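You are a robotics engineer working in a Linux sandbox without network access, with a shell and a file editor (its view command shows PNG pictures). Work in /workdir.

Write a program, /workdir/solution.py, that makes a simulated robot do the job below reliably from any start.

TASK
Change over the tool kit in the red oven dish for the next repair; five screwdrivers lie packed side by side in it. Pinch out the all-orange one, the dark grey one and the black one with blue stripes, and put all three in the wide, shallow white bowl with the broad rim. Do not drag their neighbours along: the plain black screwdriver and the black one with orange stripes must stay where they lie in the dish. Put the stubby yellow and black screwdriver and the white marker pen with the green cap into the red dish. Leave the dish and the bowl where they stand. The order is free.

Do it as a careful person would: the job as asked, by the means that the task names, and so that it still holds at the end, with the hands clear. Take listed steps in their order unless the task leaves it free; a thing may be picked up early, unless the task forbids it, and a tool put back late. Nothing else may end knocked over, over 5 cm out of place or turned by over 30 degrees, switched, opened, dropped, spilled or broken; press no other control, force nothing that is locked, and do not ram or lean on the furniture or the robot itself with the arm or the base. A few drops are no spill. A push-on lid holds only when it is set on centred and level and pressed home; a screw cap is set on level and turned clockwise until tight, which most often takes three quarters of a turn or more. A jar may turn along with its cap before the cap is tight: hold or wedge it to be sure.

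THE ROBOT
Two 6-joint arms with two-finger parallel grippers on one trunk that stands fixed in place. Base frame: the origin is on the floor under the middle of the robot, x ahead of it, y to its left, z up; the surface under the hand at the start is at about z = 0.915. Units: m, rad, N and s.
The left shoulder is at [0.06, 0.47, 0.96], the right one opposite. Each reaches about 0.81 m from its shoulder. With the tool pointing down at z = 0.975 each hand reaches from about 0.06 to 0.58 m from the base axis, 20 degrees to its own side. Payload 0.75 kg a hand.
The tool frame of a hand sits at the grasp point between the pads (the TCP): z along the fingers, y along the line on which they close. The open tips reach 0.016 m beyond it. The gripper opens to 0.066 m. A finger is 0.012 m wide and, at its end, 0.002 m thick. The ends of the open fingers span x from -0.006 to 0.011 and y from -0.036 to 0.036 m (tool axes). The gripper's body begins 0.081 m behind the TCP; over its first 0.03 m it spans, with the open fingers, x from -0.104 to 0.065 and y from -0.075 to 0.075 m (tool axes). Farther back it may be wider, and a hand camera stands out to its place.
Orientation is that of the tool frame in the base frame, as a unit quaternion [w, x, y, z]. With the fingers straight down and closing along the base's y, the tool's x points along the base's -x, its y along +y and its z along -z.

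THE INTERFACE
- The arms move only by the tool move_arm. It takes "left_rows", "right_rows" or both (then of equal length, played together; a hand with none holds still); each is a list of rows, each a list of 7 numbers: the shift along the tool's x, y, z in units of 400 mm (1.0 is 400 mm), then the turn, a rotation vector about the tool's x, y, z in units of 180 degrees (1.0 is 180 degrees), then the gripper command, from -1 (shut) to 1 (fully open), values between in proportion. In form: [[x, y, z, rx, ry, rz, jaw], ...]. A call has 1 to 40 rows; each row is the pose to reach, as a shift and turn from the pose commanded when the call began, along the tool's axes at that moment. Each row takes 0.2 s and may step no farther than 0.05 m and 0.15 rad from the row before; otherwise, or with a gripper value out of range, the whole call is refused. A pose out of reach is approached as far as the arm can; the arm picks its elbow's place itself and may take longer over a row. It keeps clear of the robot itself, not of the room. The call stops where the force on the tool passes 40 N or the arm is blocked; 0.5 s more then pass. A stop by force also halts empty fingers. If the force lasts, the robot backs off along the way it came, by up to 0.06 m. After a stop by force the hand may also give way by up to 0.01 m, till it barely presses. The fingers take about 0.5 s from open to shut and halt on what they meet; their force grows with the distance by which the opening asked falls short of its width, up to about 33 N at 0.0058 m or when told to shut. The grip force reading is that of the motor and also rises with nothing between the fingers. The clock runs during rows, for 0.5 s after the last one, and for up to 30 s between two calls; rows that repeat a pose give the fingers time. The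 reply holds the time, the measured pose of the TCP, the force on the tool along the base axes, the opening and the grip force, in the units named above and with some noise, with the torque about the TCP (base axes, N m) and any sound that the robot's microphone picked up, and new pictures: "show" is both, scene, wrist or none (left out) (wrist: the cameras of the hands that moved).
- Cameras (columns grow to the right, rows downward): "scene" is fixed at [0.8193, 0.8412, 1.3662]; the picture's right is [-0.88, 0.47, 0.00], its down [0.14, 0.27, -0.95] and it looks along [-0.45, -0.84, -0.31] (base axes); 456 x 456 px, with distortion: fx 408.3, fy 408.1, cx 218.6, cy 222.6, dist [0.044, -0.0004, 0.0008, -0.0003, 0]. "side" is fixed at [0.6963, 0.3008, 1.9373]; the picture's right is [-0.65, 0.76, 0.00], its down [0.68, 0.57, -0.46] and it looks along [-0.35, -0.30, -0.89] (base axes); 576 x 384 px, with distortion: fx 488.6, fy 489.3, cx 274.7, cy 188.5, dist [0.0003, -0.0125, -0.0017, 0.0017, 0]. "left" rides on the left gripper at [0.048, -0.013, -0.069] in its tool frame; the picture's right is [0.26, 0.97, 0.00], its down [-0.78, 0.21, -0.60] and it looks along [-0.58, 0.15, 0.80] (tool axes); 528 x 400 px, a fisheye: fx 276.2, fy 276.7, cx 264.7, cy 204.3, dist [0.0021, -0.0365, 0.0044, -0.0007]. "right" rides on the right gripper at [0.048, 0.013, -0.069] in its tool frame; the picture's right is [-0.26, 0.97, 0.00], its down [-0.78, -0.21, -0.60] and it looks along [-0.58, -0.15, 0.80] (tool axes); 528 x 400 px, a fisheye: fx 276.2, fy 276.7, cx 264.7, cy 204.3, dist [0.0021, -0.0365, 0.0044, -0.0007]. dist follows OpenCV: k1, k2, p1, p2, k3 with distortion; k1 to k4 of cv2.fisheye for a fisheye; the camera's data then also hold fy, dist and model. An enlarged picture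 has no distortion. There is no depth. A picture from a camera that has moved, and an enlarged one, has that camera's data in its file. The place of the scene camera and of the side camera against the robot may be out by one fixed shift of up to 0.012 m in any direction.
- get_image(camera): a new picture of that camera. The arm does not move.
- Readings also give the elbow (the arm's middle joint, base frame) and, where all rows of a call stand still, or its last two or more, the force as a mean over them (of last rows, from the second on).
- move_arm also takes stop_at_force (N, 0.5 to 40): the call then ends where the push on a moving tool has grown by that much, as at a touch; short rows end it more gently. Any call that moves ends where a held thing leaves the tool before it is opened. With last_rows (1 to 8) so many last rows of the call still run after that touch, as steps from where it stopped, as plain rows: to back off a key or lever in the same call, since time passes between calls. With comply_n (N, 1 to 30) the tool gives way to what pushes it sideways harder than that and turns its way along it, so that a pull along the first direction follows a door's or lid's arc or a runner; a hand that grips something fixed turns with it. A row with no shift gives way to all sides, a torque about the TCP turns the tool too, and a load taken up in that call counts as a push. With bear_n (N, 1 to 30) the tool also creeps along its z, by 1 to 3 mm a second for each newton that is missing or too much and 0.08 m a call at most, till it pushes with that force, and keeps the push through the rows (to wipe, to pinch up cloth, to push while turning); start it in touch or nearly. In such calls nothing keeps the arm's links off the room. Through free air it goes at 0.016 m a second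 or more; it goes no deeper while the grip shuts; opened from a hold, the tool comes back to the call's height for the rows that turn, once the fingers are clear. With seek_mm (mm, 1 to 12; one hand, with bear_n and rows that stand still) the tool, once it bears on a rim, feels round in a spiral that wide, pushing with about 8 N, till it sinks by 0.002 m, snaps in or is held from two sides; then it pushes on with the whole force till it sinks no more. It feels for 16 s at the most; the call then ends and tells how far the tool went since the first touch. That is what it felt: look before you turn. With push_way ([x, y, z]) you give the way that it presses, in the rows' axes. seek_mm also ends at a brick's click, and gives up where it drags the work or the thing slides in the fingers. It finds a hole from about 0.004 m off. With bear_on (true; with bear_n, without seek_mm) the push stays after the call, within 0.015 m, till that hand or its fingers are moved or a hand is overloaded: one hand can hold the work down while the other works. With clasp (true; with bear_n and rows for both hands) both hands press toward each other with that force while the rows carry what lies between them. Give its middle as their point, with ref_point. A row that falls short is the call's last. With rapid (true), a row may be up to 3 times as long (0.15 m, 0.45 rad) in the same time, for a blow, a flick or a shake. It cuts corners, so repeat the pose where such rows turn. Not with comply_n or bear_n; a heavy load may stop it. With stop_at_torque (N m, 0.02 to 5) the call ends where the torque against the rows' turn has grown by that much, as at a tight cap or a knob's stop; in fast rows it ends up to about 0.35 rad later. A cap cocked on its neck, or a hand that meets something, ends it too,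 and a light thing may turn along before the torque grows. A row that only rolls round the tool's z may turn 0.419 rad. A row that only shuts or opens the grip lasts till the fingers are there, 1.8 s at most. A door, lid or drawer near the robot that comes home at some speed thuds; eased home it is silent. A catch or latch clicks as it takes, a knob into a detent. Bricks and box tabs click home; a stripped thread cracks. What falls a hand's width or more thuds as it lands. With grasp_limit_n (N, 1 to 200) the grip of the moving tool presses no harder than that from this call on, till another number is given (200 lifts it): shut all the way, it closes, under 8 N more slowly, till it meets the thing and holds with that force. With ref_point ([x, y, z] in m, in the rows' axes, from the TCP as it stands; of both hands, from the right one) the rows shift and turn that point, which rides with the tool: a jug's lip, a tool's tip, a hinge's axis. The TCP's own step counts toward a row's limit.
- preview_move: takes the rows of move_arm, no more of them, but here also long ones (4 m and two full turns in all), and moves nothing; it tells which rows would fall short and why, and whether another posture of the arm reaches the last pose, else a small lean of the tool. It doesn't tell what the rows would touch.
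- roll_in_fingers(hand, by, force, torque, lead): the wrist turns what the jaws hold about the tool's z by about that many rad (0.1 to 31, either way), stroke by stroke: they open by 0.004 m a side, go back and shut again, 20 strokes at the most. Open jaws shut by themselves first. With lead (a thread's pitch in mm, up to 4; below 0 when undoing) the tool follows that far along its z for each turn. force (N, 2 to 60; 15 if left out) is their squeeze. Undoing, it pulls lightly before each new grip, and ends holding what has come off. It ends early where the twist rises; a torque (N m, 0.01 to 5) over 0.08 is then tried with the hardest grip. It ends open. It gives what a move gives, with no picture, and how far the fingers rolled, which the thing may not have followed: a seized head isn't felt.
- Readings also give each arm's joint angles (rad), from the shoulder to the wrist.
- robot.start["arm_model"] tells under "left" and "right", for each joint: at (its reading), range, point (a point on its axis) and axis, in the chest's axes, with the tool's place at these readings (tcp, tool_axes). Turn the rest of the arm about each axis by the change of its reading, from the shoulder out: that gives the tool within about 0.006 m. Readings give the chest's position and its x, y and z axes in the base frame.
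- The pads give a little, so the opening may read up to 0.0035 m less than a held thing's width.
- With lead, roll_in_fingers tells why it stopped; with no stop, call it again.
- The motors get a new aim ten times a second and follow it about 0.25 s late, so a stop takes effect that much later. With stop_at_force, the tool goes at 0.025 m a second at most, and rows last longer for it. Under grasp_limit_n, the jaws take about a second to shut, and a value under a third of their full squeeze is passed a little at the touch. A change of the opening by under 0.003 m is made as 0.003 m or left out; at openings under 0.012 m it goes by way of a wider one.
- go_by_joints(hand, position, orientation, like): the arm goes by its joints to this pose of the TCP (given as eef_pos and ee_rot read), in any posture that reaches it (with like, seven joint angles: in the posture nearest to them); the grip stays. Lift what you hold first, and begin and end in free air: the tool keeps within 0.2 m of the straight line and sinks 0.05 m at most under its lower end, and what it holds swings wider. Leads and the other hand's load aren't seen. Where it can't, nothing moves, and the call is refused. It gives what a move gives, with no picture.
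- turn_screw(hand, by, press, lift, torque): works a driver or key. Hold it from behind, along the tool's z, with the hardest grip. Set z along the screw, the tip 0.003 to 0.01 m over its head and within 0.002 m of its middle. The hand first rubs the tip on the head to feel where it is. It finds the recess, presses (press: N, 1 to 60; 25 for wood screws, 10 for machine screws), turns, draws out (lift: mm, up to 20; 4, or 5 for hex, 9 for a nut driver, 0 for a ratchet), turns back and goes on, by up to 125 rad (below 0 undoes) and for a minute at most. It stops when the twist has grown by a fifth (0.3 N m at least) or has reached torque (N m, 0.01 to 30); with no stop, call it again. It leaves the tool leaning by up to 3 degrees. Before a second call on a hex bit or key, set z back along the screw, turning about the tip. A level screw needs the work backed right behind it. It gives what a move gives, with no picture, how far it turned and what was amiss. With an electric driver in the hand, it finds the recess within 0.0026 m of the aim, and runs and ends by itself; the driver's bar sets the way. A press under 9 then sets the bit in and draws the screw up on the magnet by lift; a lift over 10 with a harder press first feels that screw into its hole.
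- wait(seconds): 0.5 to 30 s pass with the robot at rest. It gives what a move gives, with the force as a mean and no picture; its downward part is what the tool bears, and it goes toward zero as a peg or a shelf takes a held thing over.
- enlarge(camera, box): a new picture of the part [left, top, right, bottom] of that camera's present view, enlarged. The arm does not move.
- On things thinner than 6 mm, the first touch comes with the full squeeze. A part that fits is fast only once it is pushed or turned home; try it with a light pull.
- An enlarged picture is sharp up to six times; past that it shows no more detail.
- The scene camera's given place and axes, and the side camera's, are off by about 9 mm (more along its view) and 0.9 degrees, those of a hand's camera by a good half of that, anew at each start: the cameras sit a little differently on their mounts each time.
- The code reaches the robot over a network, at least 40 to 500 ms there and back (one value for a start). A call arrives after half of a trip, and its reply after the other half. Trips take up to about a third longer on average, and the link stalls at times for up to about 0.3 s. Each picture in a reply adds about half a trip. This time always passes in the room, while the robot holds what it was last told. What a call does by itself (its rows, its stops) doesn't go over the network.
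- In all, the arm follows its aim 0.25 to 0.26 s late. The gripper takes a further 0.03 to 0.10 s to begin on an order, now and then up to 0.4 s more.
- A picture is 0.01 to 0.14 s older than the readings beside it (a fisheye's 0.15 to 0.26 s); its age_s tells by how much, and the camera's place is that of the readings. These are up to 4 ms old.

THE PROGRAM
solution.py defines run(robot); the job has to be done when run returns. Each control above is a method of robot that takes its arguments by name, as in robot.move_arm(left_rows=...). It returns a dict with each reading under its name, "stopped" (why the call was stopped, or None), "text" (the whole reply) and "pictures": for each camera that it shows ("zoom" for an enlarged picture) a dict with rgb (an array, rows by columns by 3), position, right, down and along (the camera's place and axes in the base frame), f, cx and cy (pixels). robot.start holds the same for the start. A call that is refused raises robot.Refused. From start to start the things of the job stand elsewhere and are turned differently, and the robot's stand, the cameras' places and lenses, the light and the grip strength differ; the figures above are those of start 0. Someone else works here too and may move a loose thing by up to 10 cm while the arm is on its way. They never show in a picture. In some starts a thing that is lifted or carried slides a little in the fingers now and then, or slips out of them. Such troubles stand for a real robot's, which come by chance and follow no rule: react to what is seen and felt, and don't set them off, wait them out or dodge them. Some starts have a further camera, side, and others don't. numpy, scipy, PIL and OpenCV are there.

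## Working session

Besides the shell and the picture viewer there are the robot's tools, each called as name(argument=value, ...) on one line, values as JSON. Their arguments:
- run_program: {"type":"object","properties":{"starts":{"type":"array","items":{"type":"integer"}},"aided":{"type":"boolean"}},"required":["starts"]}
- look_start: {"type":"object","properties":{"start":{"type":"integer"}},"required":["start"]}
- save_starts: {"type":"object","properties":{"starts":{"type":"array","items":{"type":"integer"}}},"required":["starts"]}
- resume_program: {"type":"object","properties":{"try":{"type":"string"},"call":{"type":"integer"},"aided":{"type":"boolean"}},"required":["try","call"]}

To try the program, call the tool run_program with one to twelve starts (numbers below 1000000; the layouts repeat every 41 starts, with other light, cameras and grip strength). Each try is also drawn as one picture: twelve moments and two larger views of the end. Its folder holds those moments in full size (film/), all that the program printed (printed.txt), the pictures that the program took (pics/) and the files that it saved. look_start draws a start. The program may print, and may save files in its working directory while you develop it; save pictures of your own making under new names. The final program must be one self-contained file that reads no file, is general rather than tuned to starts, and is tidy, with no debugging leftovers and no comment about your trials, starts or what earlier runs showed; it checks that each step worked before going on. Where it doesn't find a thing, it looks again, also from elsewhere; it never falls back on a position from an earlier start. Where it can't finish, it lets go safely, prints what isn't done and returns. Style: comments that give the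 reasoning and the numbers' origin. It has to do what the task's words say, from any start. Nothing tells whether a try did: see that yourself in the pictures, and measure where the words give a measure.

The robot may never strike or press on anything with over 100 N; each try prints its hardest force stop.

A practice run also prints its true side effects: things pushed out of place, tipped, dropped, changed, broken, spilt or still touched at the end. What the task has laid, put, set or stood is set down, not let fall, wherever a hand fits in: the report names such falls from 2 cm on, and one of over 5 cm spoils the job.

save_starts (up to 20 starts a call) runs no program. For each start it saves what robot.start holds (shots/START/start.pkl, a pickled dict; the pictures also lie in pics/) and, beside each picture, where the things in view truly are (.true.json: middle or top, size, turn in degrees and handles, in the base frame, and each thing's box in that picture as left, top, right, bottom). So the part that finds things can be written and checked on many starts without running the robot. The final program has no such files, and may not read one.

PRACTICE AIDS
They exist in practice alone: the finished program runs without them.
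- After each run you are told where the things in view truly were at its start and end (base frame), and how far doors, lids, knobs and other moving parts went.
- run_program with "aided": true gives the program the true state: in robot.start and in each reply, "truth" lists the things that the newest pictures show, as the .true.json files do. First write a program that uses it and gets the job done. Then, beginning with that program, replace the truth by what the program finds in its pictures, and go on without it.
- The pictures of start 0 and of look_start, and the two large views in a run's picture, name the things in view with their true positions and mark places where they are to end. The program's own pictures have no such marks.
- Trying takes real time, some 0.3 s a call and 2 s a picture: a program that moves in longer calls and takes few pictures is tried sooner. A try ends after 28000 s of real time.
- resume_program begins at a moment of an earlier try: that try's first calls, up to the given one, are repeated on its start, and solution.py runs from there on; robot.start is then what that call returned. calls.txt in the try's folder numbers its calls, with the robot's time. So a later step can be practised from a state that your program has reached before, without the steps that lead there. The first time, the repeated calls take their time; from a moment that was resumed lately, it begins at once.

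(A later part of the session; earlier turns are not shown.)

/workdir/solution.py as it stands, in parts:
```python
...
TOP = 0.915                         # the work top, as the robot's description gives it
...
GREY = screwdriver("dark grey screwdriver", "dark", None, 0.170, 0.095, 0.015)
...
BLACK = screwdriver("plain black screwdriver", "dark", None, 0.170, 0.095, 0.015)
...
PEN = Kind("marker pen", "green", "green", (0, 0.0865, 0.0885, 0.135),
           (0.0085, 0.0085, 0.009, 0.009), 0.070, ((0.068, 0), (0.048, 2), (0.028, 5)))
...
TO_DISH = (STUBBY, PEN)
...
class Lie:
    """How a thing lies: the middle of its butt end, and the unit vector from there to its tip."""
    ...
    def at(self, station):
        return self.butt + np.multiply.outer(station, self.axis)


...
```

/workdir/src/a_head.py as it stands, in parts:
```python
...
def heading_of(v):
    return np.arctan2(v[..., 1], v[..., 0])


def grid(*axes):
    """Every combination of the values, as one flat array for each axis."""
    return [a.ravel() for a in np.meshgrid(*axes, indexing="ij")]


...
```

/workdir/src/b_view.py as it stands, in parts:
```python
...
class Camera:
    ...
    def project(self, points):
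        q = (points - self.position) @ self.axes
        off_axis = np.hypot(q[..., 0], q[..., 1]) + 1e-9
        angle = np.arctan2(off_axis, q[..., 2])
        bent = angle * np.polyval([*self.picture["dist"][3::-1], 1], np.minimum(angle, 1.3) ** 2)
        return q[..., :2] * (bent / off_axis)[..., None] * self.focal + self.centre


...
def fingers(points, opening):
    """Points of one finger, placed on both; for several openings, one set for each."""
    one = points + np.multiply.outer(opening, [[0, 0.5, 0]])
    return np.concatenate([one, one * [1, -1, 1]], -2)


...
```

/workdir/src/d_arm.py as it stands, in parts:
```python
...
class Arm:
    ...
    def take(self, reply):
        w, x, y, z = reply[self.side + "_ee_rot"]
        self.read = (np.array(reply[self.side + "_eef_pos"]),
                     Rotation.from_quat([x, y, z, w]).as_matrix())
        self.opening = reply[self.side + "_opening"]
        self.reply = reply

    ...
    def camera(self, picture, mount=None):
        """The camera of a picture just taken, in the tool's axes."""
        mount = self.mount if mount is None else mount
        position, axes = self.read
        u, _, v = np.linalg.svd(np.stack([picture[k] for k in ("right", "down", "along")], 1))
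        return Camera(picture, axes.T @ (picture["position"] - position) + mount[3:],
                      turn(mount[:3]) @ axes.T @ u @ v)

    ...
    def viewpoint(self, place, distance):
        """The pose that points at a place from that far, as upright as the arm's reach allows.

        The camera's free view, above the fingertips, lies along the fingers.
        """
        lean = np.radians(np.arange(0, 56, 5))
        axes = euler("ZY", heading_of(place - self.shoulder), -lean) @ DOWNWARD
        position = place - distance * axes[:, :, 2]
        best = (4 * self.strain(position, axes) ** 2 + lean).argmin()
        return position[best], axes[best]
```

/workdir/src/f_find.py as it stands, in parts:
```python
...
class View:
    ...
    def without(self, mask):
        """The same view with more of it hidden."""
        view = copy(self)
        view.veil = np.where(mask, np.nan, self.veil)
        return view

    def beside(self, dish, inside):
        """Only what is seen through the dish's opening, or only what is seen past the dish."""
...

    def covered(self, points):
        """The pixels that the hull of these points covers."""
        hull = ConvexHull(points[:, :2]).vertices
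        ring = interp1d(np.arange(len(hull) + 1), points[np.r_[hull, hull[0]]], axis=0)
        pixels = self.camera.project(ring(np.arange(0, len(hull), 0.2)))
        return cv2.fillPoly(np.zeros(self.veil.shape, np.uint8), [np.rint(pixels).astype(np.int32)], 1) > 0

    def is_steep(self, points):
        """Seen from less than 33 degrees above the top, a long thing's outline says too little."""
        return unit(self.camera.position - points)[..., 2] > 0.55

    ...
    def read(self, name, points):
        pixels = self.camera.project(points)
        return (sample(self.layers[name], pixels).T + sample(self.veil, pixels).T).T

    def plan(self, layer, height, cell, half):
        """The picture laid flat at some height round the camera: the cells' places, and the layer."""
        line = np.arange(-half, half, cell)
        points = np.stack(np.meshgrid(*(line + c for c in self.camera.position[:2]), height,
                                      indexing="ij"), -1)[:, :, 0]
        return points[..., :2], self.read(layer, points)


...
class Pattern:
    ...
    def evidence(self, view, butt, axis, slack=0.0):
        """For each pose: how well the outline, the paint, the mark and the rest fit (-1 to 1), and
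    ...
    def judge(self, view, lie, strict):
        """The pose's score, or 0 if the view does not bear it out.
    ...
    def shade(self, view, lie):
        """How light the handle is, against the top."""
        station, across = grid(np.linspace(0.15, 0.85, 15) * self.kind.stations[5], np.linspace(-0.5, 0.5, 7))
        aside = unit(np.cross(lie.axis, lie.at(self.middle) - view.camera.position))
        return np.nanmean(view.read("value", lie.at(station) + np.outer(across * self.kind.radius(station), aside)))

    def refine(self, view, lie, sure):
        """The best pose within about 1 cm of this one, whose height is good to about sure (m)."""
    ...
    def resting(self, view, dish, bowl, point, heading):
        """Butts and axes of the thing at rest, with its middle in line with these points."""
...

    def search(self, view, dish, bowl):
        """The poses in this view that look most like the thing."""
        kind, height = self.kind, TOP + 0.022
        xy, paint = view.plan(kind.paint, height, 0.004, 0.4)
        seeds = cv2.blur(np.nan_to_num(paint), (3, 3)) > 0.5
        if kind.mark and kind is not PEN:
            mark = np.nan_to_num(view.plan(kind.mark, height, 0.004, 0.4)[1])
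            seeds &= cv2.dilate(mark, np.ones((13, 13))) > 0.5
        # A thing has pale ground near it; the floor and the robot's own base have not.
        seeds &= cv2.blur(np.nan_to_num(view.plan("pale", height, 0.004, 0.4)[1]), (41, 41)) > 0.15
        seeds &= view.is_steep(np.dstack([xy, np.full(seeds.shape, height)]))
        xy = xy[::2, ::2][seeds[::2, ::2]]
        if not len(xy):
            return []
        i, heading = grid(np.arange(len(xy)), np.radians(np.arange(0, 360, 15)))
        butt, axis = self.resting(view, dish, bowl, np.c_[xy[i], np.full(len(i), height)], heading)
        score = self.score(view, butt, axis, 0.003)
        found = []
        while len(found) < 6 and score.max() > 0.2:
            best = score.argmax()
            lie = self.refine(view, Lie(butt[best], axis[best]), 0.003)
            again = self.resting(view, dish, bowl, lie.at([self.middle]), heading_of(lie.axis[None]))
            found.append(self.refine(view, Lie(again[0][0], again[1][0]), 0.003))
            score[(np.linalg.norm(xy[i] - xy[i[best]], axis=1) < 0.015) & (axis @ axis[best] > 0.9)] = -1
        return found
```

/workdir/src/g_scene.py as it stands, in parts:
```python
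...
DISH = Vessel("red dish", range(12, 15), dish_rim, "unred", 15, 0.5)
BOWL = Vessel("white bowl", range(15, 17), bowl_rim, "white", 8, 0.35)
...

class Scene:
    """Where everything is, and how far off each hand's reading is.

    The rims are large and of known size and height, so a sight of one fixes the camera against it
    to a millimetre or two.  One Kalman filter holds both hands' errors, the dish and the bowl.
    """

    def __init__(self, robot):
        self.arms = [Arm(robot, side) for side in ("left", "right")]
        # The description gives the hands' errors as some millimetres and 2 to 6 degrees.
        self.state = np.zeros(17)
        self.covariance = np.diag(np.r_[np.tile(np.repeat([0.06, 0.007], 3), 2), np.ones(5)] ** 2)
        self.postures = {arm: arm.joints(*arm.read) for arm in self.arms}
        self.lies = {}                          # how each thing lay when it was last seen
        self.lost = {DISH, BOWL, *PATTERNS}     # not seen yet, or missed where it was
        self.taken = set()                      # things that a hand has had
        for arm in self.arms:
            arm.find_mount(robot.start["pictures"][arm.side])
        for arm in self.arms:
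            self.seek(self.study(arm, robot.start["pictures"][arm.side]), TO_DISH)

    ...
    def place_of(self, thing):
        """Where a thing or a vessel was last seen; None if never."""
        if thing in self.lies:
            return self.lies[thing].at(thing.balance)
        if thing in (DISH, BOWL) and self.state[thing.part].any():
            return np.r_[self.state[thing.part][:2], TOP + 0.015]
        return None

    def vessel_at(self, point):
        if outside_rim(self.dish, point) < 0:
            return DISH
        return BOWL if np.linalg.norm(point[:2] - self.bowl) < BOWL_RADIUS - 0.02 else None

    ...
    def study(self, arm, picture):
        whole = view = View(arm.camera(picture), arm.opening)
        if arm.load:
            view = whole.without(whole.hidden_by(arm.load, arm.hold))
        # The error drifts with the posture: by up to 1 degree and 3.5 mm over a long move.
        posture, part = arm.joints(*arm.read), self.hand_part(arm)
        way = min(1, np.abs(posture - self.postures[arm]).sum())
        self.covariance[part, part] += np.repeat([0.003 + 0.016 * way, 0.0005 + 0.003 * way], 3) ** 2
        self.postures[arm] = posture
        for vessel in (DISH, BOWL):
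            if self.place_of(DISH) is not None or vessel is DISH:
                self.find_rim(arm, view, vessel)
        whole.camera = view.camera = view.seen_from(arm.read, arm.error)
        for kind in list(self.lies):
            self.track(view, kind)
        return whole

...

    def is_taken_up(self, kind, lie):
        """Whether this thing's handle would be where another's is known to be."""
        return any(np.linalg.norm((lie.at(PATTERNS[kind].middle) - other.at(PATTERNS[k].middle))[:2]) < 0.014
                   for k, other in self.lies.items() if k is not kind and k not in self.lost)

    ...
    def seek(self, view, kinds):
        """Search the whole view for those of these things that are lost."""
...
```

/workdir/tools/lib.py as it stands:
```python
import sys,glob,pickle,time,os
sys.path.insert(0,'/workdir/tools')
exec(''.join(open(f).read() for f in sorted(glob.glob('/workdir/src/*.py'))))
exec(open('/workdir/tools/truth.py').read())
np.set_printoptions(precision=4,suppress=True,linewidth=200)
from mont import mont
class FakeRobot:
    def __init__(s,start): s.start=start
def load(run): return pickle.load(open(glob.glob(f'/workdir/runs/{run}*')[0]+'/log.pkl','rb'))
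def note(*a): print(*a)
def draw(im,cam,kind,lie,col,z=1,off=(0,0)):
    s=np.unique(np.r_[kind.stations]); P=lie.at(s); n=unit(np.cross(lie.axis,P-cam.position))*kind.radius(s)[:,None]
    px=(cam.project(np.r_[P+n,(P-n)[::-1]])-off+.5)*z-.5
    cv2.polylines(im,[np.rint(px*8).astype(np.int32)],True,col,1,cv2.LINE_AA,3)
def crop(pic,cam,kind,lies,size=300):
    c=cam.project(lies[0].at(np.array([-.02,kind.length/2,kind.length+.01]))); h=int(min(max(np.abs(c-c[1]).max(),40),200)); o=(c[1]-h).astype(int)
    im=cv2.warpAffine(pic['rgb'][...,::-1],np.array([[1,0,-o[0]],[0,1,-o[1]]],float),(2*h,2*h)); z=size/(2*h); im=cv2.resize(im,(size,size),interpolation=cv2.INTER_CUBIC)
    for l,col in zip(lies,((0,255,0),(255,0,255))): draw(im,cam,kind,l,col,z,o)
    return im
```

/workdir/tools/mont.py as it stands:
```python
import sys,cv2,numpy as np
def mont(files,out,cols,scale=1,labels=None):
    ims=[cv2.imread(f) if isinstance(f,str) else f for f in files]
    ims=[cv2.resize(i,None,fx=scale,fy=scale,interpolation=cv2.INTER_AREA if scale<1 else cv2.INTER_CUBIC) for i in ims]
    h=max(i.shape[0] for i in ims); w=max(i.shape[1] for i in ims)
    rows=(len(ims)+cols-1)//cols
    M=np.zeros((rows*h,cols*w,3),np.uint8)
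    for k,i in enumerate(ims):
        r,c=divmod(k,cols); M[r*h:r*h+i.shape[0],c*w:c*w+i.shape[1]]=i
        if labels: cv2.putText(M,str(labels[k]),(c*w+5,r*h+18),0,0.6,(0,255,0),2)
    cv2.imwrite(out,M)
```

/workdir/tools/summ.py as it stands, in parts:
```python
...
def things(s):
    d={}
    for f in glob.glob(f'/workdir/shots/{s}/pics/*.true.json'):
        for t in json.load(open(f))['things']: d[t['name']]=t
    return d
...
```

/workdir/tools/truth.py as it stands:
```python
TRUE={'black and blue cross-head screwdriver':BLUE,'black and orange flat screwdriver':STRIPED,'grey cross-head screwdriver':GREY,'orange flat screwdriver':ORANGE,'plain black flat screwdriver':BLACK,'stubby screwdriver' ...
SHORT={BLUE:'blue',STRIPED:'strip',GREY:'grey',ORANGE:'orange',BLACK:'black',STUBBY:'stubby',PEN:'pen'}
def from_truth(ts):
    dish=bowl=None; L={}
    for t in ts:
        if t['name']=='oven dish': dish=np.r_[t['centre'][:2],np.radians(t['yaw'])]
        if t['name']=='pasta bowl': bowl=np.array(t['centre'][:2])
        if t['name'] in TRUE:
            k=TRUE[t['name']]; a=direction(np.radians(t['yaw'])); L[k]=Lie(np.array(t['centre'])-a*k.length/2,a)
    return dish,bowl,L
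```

```bash
cd /workdir && cat > /tmp/d1.py <<'EOF'
exec(open('/workdir/tools/lib.py').read())
ims=[]
for run,ids in(('012_start9',[2,4]),('012_start26',[4]),('012_start40',[2,4,19])):
    L=load(run); S=Scene(FakeRobot(L[0][2]))
    for i,(m,kw,r) in enumerate(L):
        if i==0 or not r.get('pictures'): continue
        a=[a for a in S.arms if a.side in r['pictures']][0]; a.take(r); v=S.study(a,r['pictures'][a.side]); S.seek(v,PATTERNS)
        if i in ids:
            z=v.beside(S.dish,True); im=cv2.resize(r['pictures'][a.side]['rgb'][...,::-1],None,fx=1.3,fy=1.3)
            for l in PATTERNS[GREY].search(z,S.dish,S.bowl):
                f,s=PATTERNS[GREY].evidence(z,l.butt[None],l.axis[None]); print(run,i,l.butt,f[:,0].round(2),s[:,0].round(2),S.is_taken_up(GREY,l))
            for k,l in S.lies.items(): draw(im,v.camera,k,l,(0,255,0),1.3)
            ims.append(im)
mont(ims,'view/a.png',3)
EOF
python /tmp/d1.py
```

```text
012_start9 2 [0.3148 0.0637 0.9401] [0.39 1.   1.   0.8 ] [1.  1.  1.  0.5] False
012_start9 2 [0.3141 0.0626 0.9347] [0.38 1.   1.   0.83] [1.  1.  1.  0.5] False
012_start9 2 [ 0.3589 -0.0103  0.935 ] [ 0.25  0.98  1.   -0.46] [1.  1.  1.  0.5] False
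012_start9 2 [0.315  0.0639 0.9394] [0.4  1.   1.   0.81] [1.  1.  1.  0.5] False
012_start9 2 [ 0.3115 -0.0387  0.9328] [ 0.37  0.98  0.65 -0.55] [1.   1.   1.   0.75] False
012_start9 2 [ 0.4551 -0.0306  0.9317] [ 0.29  0.9   1.   -0.6 ] [1.   1.   1.   0.62] True
012_start9 4 [0.3181 0.0654 0.9329] [0.32 0.93 1.   0.38] [1.   1.   1.   0.25] False
012_start9 4 [0.3138 0.0608 0.9415] [0.39 1.   1.   0.26] [1.   1.   1.   0.25] False
012_start9 4 [0.3038 0.04   0.941 ] [0.25 0.65 1.   0.  ] [0.85 0.96 1.   0.  ] False
012_start9 4 [ 0.3114 -0.0441  0.9333] [ 0.31  0.92  0.95 -0.4 ] [1.   1.   1.   0.75] False
012_start9 4 [ 0.4226 -0.0326  0.9329] [ 0.41  0.77  1.   -0.58] [1.   1.   1.   0.62] False
012_start9 4 [ 0.3594 -0.0096  0.9336] [ 0.22  0.98  1.   -0.48] [1.  1.  1.  0.5] False
012_start26 4 [0.3155 0.1589 0.9334] [ 0.34  0.99  1.   -0.08] [1.   1.   1.   0.25] False
012_start26 4 [0.3013 0.0497 0.934 ] [ 0.38  0.95  0.95 -0.46] [1.   1.   1.   0.12] False
012_start26 4 [0.3086 0.1583 0.9415] [0.38 1.   1.   0.04] [1.   1.   1.   0.38] False
012_start26 4 [0.4521 0.0602 0.9309] [ 0.41  0.89  1.   -0.57] [1.   1.   1.   0.75] True
012_start26 4 [0.3792 0.1626 0.9381] [0.2  0.99 0.96 0.98] [1. 1. 1. 1.] False
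012_start26 4 [0.3114 0.1644 0.9362] [0.39 1.   1.   0.6 ] [1.   1.   1.   0.62] False
012_start40 2 [0.3085 0.0675 0.9347] [0.4  1.   1.   0.45] [1. 1. 1. 1.] False
012_start40 2 [0.3097 0.0693 0.9393] [0.43 1.   1.   0.38] [1. 1. 1. 1.] False
012_start40 2 [ 0.3027 -0.0356  0.9333] [ 0.38  0.92  1.   -0.54] [1.   1.   1.   0.75] False
012_start40 2 [ 0.3509 -0.0092  0.9339] [ 0.29  0.95  1.   -0.59] [1.  1.  1.  0.5] False
012_start40 2 [ 0.3972 -0.0347  0.9329] [0.25 0.7  1.   0.  ] [1. 1. 1. 0.] False
012_start40 2 [ 0.4317 -0.0322  0.9337] [0.28 0.41 1.   0.  ] [1. 1. 1. 0.] True
012_start40 4 [0.3095 0.0699 0.9389] [0.39 1.   1.   0.52] [1. 1. 1. 1.] True
012_start40 4 [0.3099 0.0691 0.9334] [0.38 1.   1.   0.64] [1. 1. 1. 1.] True
012_start40 4 [ 0.3006 -0.0364  0.9324] [ 0.38  0.91  0.96 -0.48] [1.  1.  1.  0.5] True
012_start40 4 [0.3763 0.0664 0.9407] [0.06 0.93 0.99 1.  ] [0.92 1.   1.   1.  ] False
012_start40 4 [0.3561 0.0074 0.9339] [ 0.18  0.98  1.   -0.58] [1.  1.  1.  0.5] False
012_start40 4 [ 0.4453 -0.0366  0.9355] [0.17 0.7  1.   0.62] [1.   1.   1.   0.38] True
012_start40 19 [0.3076 0.0624 0.9415] [0.47 1.   1.   0.8 ] [0.81 0.93 0.91 1.  ] True
012_start40 19 [ 0.3091 -0.023   0.9351] [0.53 1.   1.   0.  ] [0.54 0.74 1.   0.  ] True
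012_start40 19 [ 0.3028 -0.0228  0.9333] [0.38 0.96 1.   0.  ] [0.85 1.   1.   0.  ] True
012_start40 19 [0.3081 0.0629 0.9424] [0.45 1.   1.   0.81] [0.81 0.96 0.91 1.  ] True
012_start40 19 [0.3723 0.0655 0.9419] [0.34 0.85 0.94 0.87] [1. 1. 1. 1.] False
012_start40 19 [ 0.3637 -0.0179  0.933 ] [ 0.23  0.93  1.   -0.23] [1.   1.   1.   0.38] False
```

View /workdir/view/a.png

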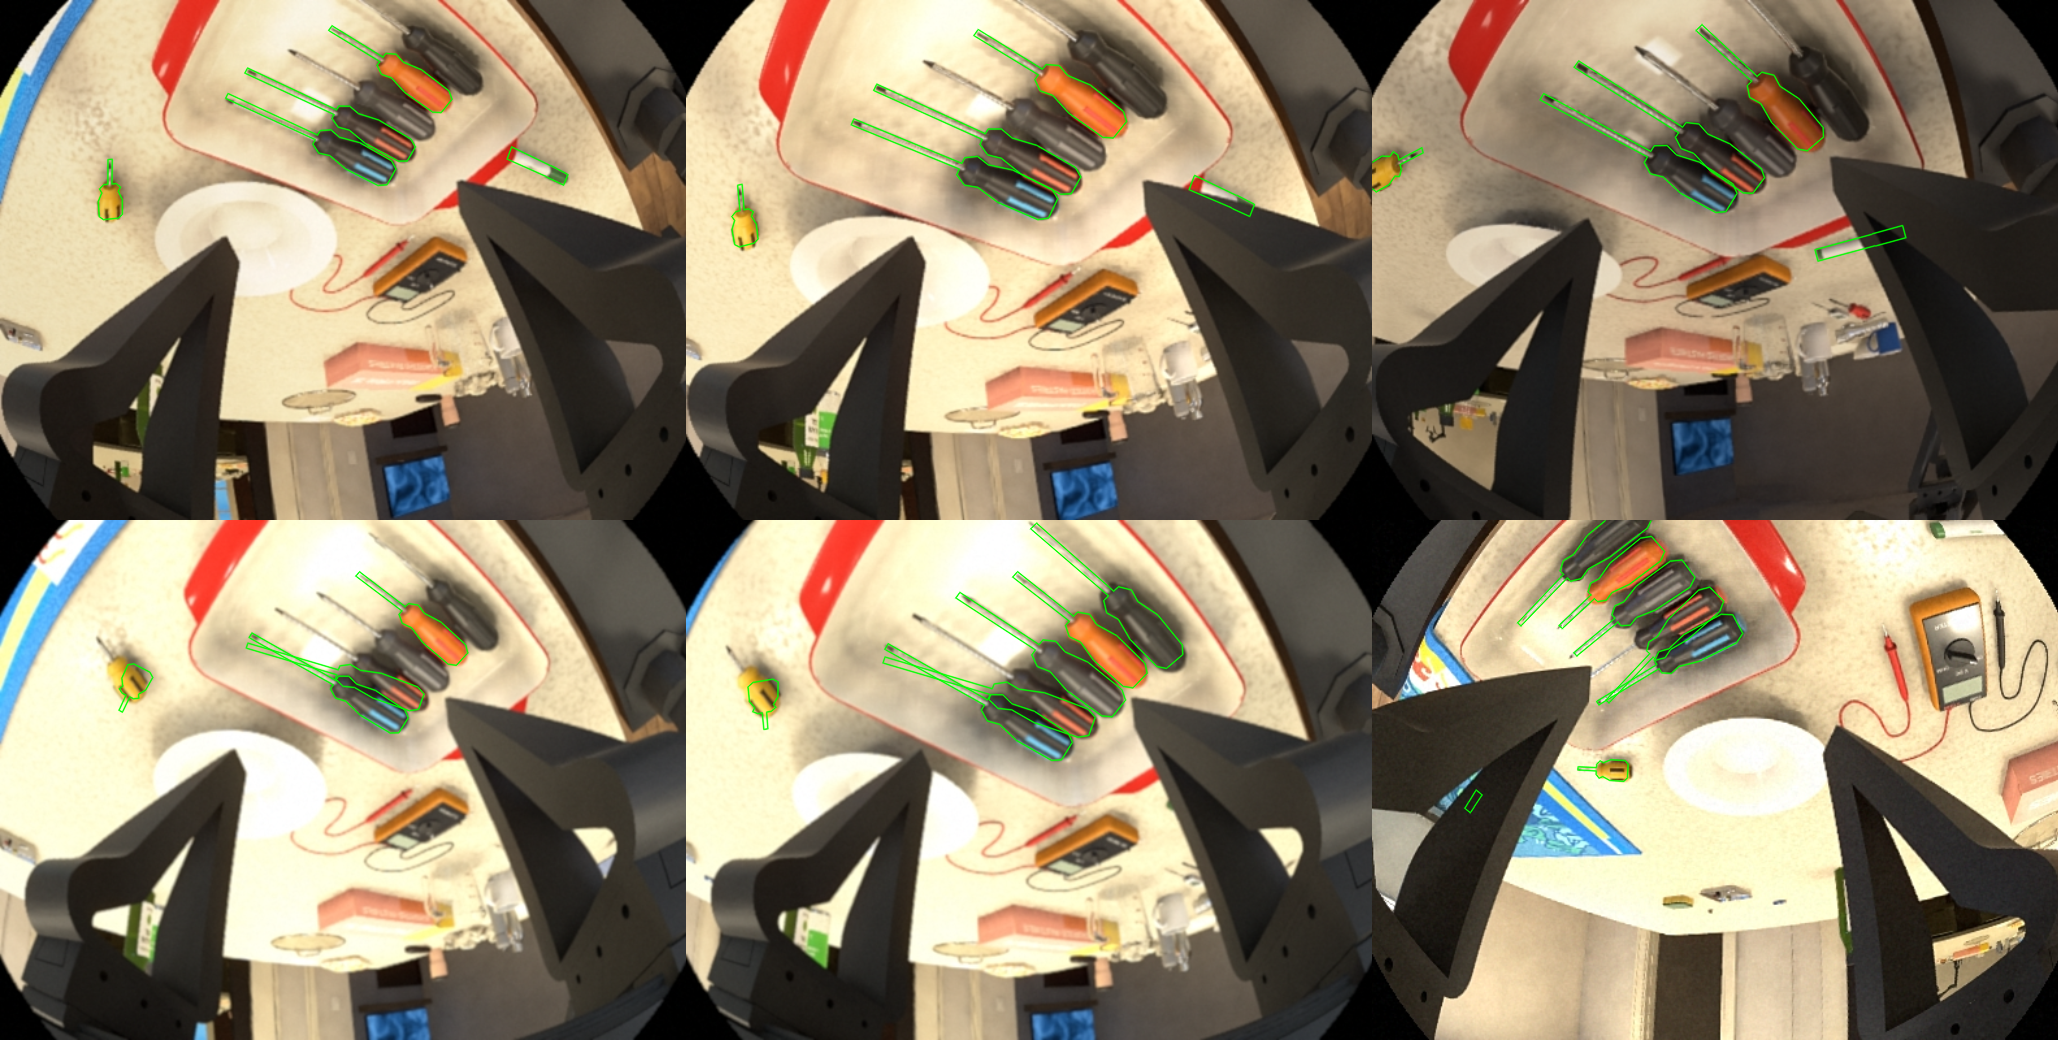

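```bash
cd /workdir && python - <<'EOF'
p='/workdir/src/f_find.py'; s=open(p).read()
a=s.index('    def search(self')
s=s[:a]+'''    def search(self, view, dish, bowl, is_free):
        """The poses in this view that look most like the thing, with its middle where is_free."""
        kind, height = self.kind, TOP + 0.022
        xy, paint = view.plan(kind.paint, height, 0.004, 0.4)
        seeds = cv2.blur(np.nan_to_num(paint), (3, 3)) > 0.5
        if kind.mark and kind is not PEN:
            mark = np.nan_to_num(view.plan(kind.mark, height, 0.004, 0.4)[1])
            seeds &= cv2.dilate(mark, np.ones((13, 13))) > 0.5
        # A thing has pale ground near it; the floor and the robot's own base have not.
        seeds &= cv2.blur(np.nan_to_num(view.plan("pale", height, 0.004, 0.4)[1]), (41, 41)) > 0.15
        seeds &= view.is_steep(np.dstack([xy, np.full(seeds.shape, height)])) & is_free(xy)
        xy = xy[::2, ::2][seeds[::2, ::2]]
        if not len(xy):
            return []
        i, heading = grid(np.arange(len(xy)), np.radians(np.arange(0, 360, 10)))
        butt, axis = self.resting(view, dish, bowl, np.c_[xy[i], np.full(len(i), height)], heading)
        score, middle = self.score(view, butt, axis, 0.003), butt + self.middle * axis
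        found = []
        while len(found) < 8 and score.max() > 0.15:
            best = score.argmax()
            lie = self.refine(view, Lie(butt[best], axis[best]), 0.003)
            again = self.resting(view, dish, bowl, lie.at([self.middle]), heading_of(lie.axis[None]))
            found.append(self.refine(view, Lie(again[0][0], again[1][0]), 0.003))
            for tried in (Lie(butt[best], axis[best]), found[-1]):
                apart = np.linalg.norm(np.cross(middle - tried.at(self.middle), tried.axis), axis=1)
                near = np.linalg.norm(middle - tried.at(self.middle), axis=1) < 0.025
                score[near & (apart < 0.012) & (axis @ tried.axis > 0.96)] = -1
        return [lie for lie in found if is_free(lie.at(self.middle))]
'''
s=s.replace('''    def covered(self, points):''','''    def without_shafts(self, lies):
        """With these things' shafts hidden, so that a neighbour cannot claim them."""
        mask = np.zeros(self.veil.shape, np.uint8)
        for kind, lie in lies.items():
            points = lie.at(np.linspace(kind.stations[-2], kind.length, 8))
            if kind is not PEN and self.is_steep(points).all():
                width = 0.006 * self.camera.focal[0] / np.linalg.norm(points[4] - self.camera.position)
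                cv2.polylines(mask, [np.rint(self.camera.project(points)).astype(np.int32)],
                              False, 1, int(width) + 1)
        return self.without(mask > 0)

    def covered(self, points):''')
open(p,'w').write(s)

p='/workdir/src/g_scene.py'; s=open(p).read()
a=s.index('    def is_taken_up')
s=s[:a]+'''    def is_free(self, kind, points):
        """Whether this thing's handle can be at these points: not where another's is."""
        free = np.ones(points.shape[:-1], bool)
        for other, lie in self.lies.items():
            if other is not kind and (other not in self.lost or {kind, other} == TWINS):
                offset = points[..., :2] - lie.at(PATTERNS[other].middle)[:2]
                along = np.clip(offset @ lie.axis[:2], -0.02, 0.02)
                free &= np.linalg.norm(offset - np.multiply.outer(along, lie.axis[:2]), axis=-1) > 0.013
        return free

    def zone(self, view, kind, inside):
        """The part of the view in which to look for this thing, in the dish or out of it."""
        others = {k: lie for k, lie in self.lies.items() if k is not kind and k not in self.lost}
        return view.beside(self.dish, inside).without_shafts(others)

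    def track(self, view, kind):
        """Measure a thing again where it lay, if the view shows that place well."""
        pattern, lie = PATTERNS[kind], self.lies[kind]
        if not view.is_steep(lie.at(pattern.middle)):
            return
        view = self.zone(view, kind, self.vessel_at(self.place_of(kind)) is DISH)
        if pattern.evidence(view, lie.butt[None], lie.axis[None])[1][:2].min() > 0.55:
            lie = pattern.refine(view, lie, 0.003)
            score = pattern.judge(view, lie, False) * self.is_free(kind, lie.at(pattern.middle))
            self.lost.add(kind)
            self.offer(kind, lie, score)

    def offer(self, kind, lie, score):
        """Of the poses that one view allows, the best counts."""
        if score > self.seen.get(kind, 0):
            self.lies[kind], self.seen[kind] = lie, score
            self.lost.discard(kind)

    def seek(self, view, kinds):
        """Search the whole of the newest view for these things."""
        if self.place_of(DISH) is None:
            return
        for kind in (kind for kind in PATTERNS if kind in kinds):
            pattern = PATTERNS[kind]
            # Until a thing has been seen, the task says which side of the dish's wall it is on.
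            for inside in (True, False) if kind in self.lies else (kind not in TO_DISH,):
                zone = self.zone(view, kind, inside)
                for lie in pattern.search(zone, self.dish, self.bowl, lambda xy: self.is_free(kind, xy)):
                    vessel = self.vessel_at(lie.at(kind.balance))
                    if (vessel is DISH) == inside:
                        # In the bowl the things lie across one another, and each shows less.
                        self.offer(kind, lie, pattern.judge(zone, lie, not (vessel is BOWL and kind in self.taken)))
        self.tell_apart(view)

    def tell_apart(self, view):
        """The grey and the plain black screwdriver differ in shade alone, by 28% or more."""
        if TWINS <= set(self.seen) and all(self.vessel_at(self.place_of(k)) is DISH for k in TWINS):
            ratio = PATTERNS[GREY].shade(view, self.lies[GREY]) / PATTERNS[BLACK].shade(view, self.lies[BLACK])
            if ratio < 1 / 1.14:
                self.lies[GREY], self.lies[BLACK] = self.lies[BLACK], self.lies[GREY]
            self.told_apart |= abs(np.log(ratio)) > np.log(1.14)
        if not self.told_apart:
            for kind in TWINS:
                self.lies.pop(kind, None)
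                self.lost.add(kind)
'''
s=s.replace('''

class Scene:''','''TWINS = {GREY, BLACK}


class Scene:''')
s=s.replace('''        self.taken = set() ''','''        self.seen = {}                          # the scores of the things in the newest view
        self.told_apart = False
        self.taken = set() ''')
s=s.replace('''        for kind in list(self.lies):
            self.track(view, kind)
''','''        self.seen = {}
        for kind in set(self.lies) - {arm.load}:
            self.track(view, kind)
''').replace("for kind in set(self.lies) - {arm.load}:\n            self.track(view, kind)","for kind in PATTERNS:\n            if kind in self.lies:\n                self.track(view, kind)")
s=s.replace("self.seek(self.study(arm, robot.start[\"pictures\"][arm.side]), TO_DISH)","self.seek(self.study(arm, robot.start[\"pictures\"][arm.side]), self.lost & set(TO_DISH))")
open(p,'w').write(s)

p='/workdir/src/d_arm.py'; s=open(p).read()
s=s.replace('''        """The pose that points at a place from that far, as upright as the arm's reach allows.

        The camera's free view, above the fingertips, lies along the fingers.
        """''','''        """The pose that shows a place from that far, as upright as the arm's reach allows.

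        The middle of the camera's free view, above the fingertips, is 10 degrees off the fingers.
        """''').replace("position = place - distance * axes[:, :, 2]","position = place - axes @ [-0.18 * distance, 0, distance]")
open(p,'w').write(s)
EOF
sed -i 's/S.seek(v,PATTERNS)/S.seek(v,set(S.lost))/' tools/replay.py
cat > /tmp/d1.py <<'EOF'
exec(open('/workdir/tools/lib.py').read())
ims=[]
L=load('012_start40'); S=Scene(FakeRobot(L[0][2]))
for i,(m,kw,r) in enumerate(L):
    if i==0 or not r.get('pictures'): continue
    a=[a for a in S.arms if a.side in r['pictures']][0]; a.take(r); v=S.study(a,r['pictures'][a.side]); t0=time.time(); S.seek(v,PATTERNS)
    print(i,round(time.time()-t0,1),{SHORT[k]:round(x,2) for k,x in S.seen.items()})
    if PEN in S.seen: l=S.lies[PEN]; print(l,PATTERNS[PEN].evidence(v,l.butt[None],l.axis[None])[0].T)
    im=r['pictures'][a.side]['rgb'][...,::-1].copy()
    for k in S.seen: draw(im,v.camera,k,S.lies[k],(255,0,255))
    ims.append(im)
mont(ims,'view/a.png',3)
EOF
python /tmp/d1.py
```

```text
2 7.2 {'blue': np.float64(0.61), 'strip': np.float64(0.67), 'orange': np.float64(0.66), 'grey': np.float64(0.59), 'stubby': np.float64(0.97)}Traceback (most recent call last):
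  File "/tmp/d1.py", line 10, in <module>
    for k in S.seen: draw(im,v.camera,k,S.lies[k],(255,0,255))
                                        ~~~~~~^^^
KeyError: Kind(name='dark grey screwdriver', paint='dark', mark=None, stations=(np.float64(0.0), np.float64(0.009500000000000001), np.float64(0.052250000000000005), np.float64(0.0741), np.float64(0.0855), np.float64(0.095), 0.0951, 0.17), radii=(np.float64(0.00975), np.float64(0.015), np.float64(0.015), np.float64(0.0102), np.float64(0.01275), np.float64(0.0075), 0.0026, 0.0026), balance=0.06045, grips=((0.11019999999999999, 0), (0.0722, 4), (0.0456, 5), (0.020900000000000002, 5)))
```

View /workdir/view/a.png

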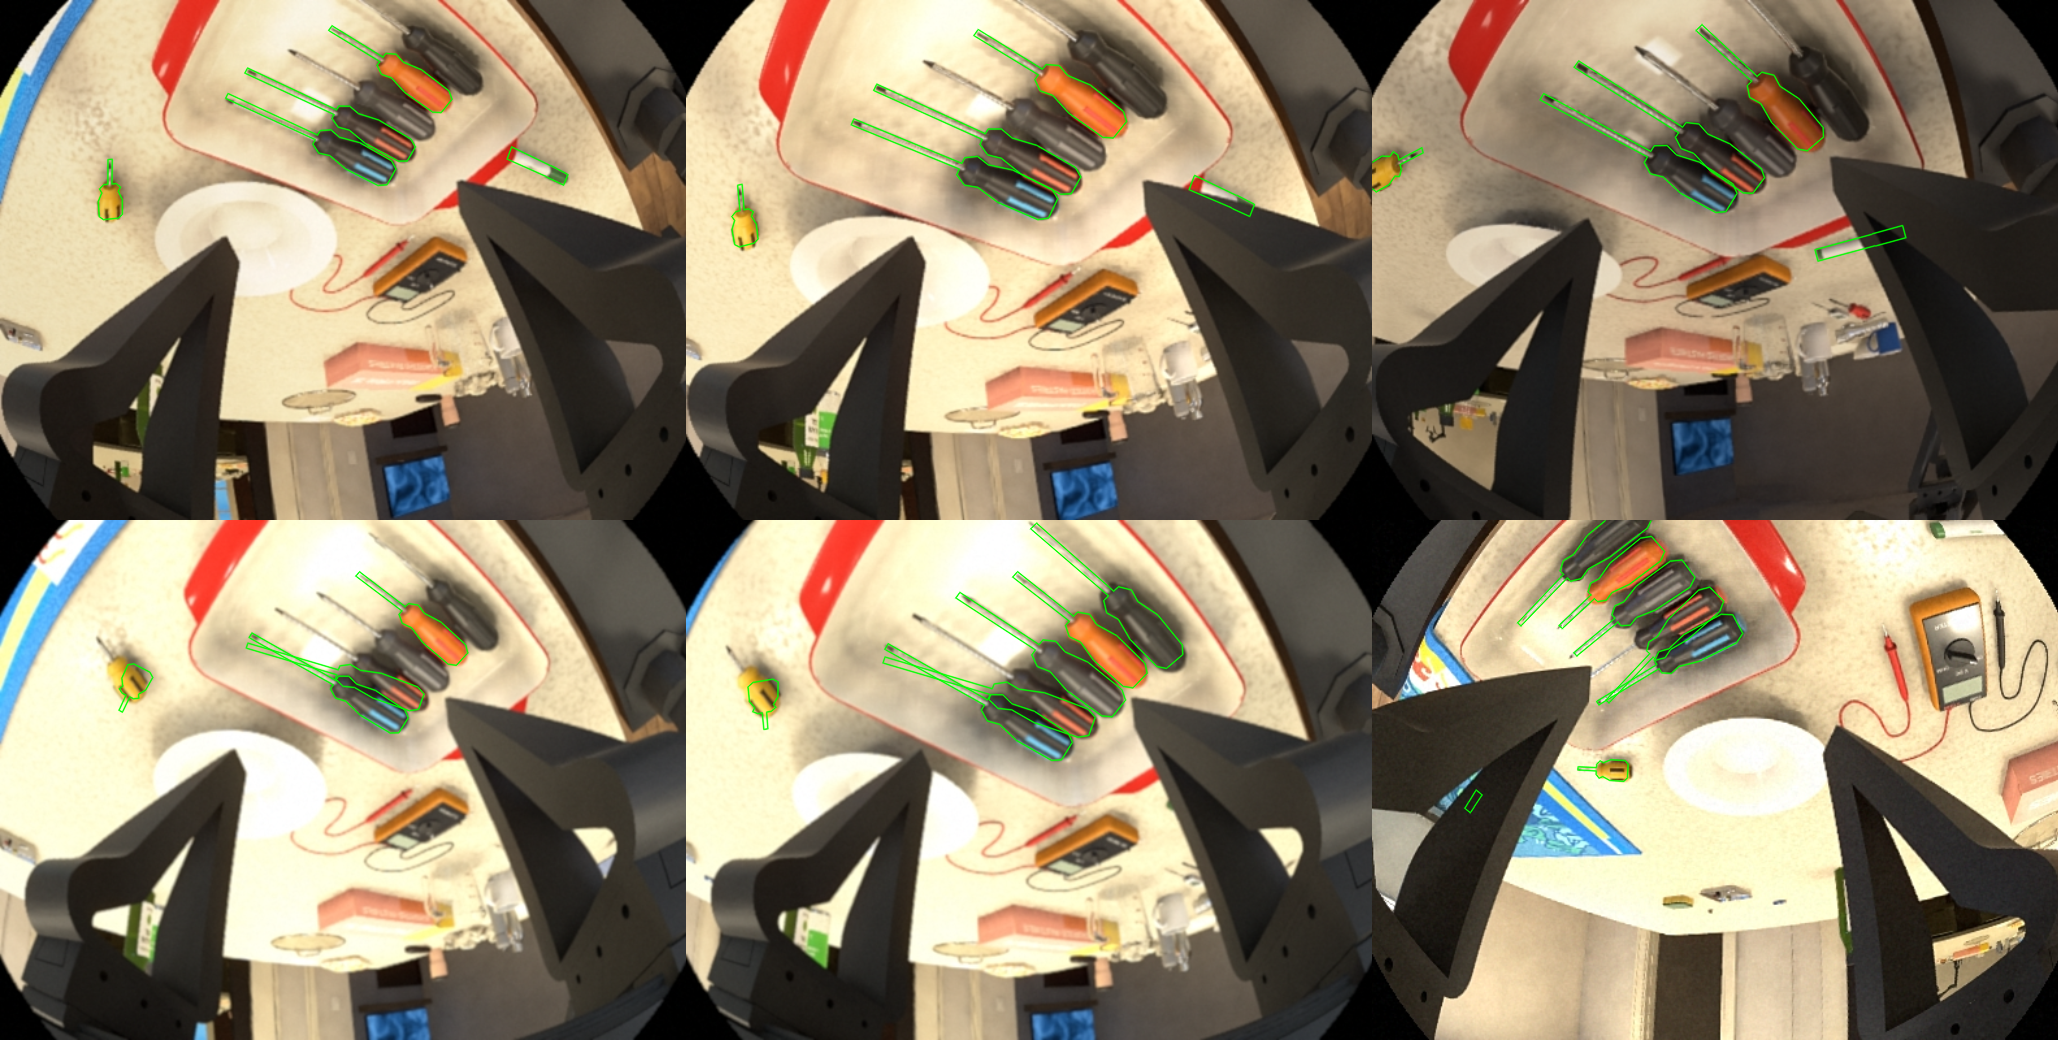

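```bash
cd /workdir && python - <<'EOF'
p='/workdir/src/g_scene.py'; s=open(p).read()
s=s.replace('''                self.lies.pop(kind, None)
''','''                self.lies.pop(kind, None)
                self.seen.pop(kind, None)
''')
open(p,'w').write(s)
EOF
sed -i 's/round(x,2)/round(float(x),2)/' /tmp/d1.py; python /tmp/d1.py
```

```text
2 7.3 {'blue': 0.61, 'strip': 0.67, 'orange': 0.66, 'stubby': 0.97}
4 7.2 {'blue': 0.69, 'strip': 0.68, 'orange': 0.68, 'stubby': 0.91, 'grey': 0.59, 'black': 0.53}
6 3.0 {'stubby': 0.92}
8 1.5 {}
10 1.4 {'stubby': 0.89}
12 8.7 {'orange': 0.57, 'grey': 0.47, 'black': 0.54, 'stubby': 0.83, 'pen': 0.41}
Lie(butt=array([ 0.4515, -0.5528,  0.9233]), axis=array([ 0.1341, -0.991 ,  0.    ])) [[0.1286 0.7208 1.     0.5573]]
15 8.4 {'orange': 0.68, 'grey': 0.55, 'black': 0.77, 'pen': 0.99}
Lie(butt=array([0.4391, 0.2829, 0.924 ]), axis=array([0.1233, 0.9924, 0.    ])) [[0.976 1.    1.    1.   ]]
17 2.8 {}
19 11.1 {'blue': 0.8, 'strip': 0.68, 'orange': 0.73, 'grey': 0.61, 'black': 0.71, 'stubby': 0.92}
```

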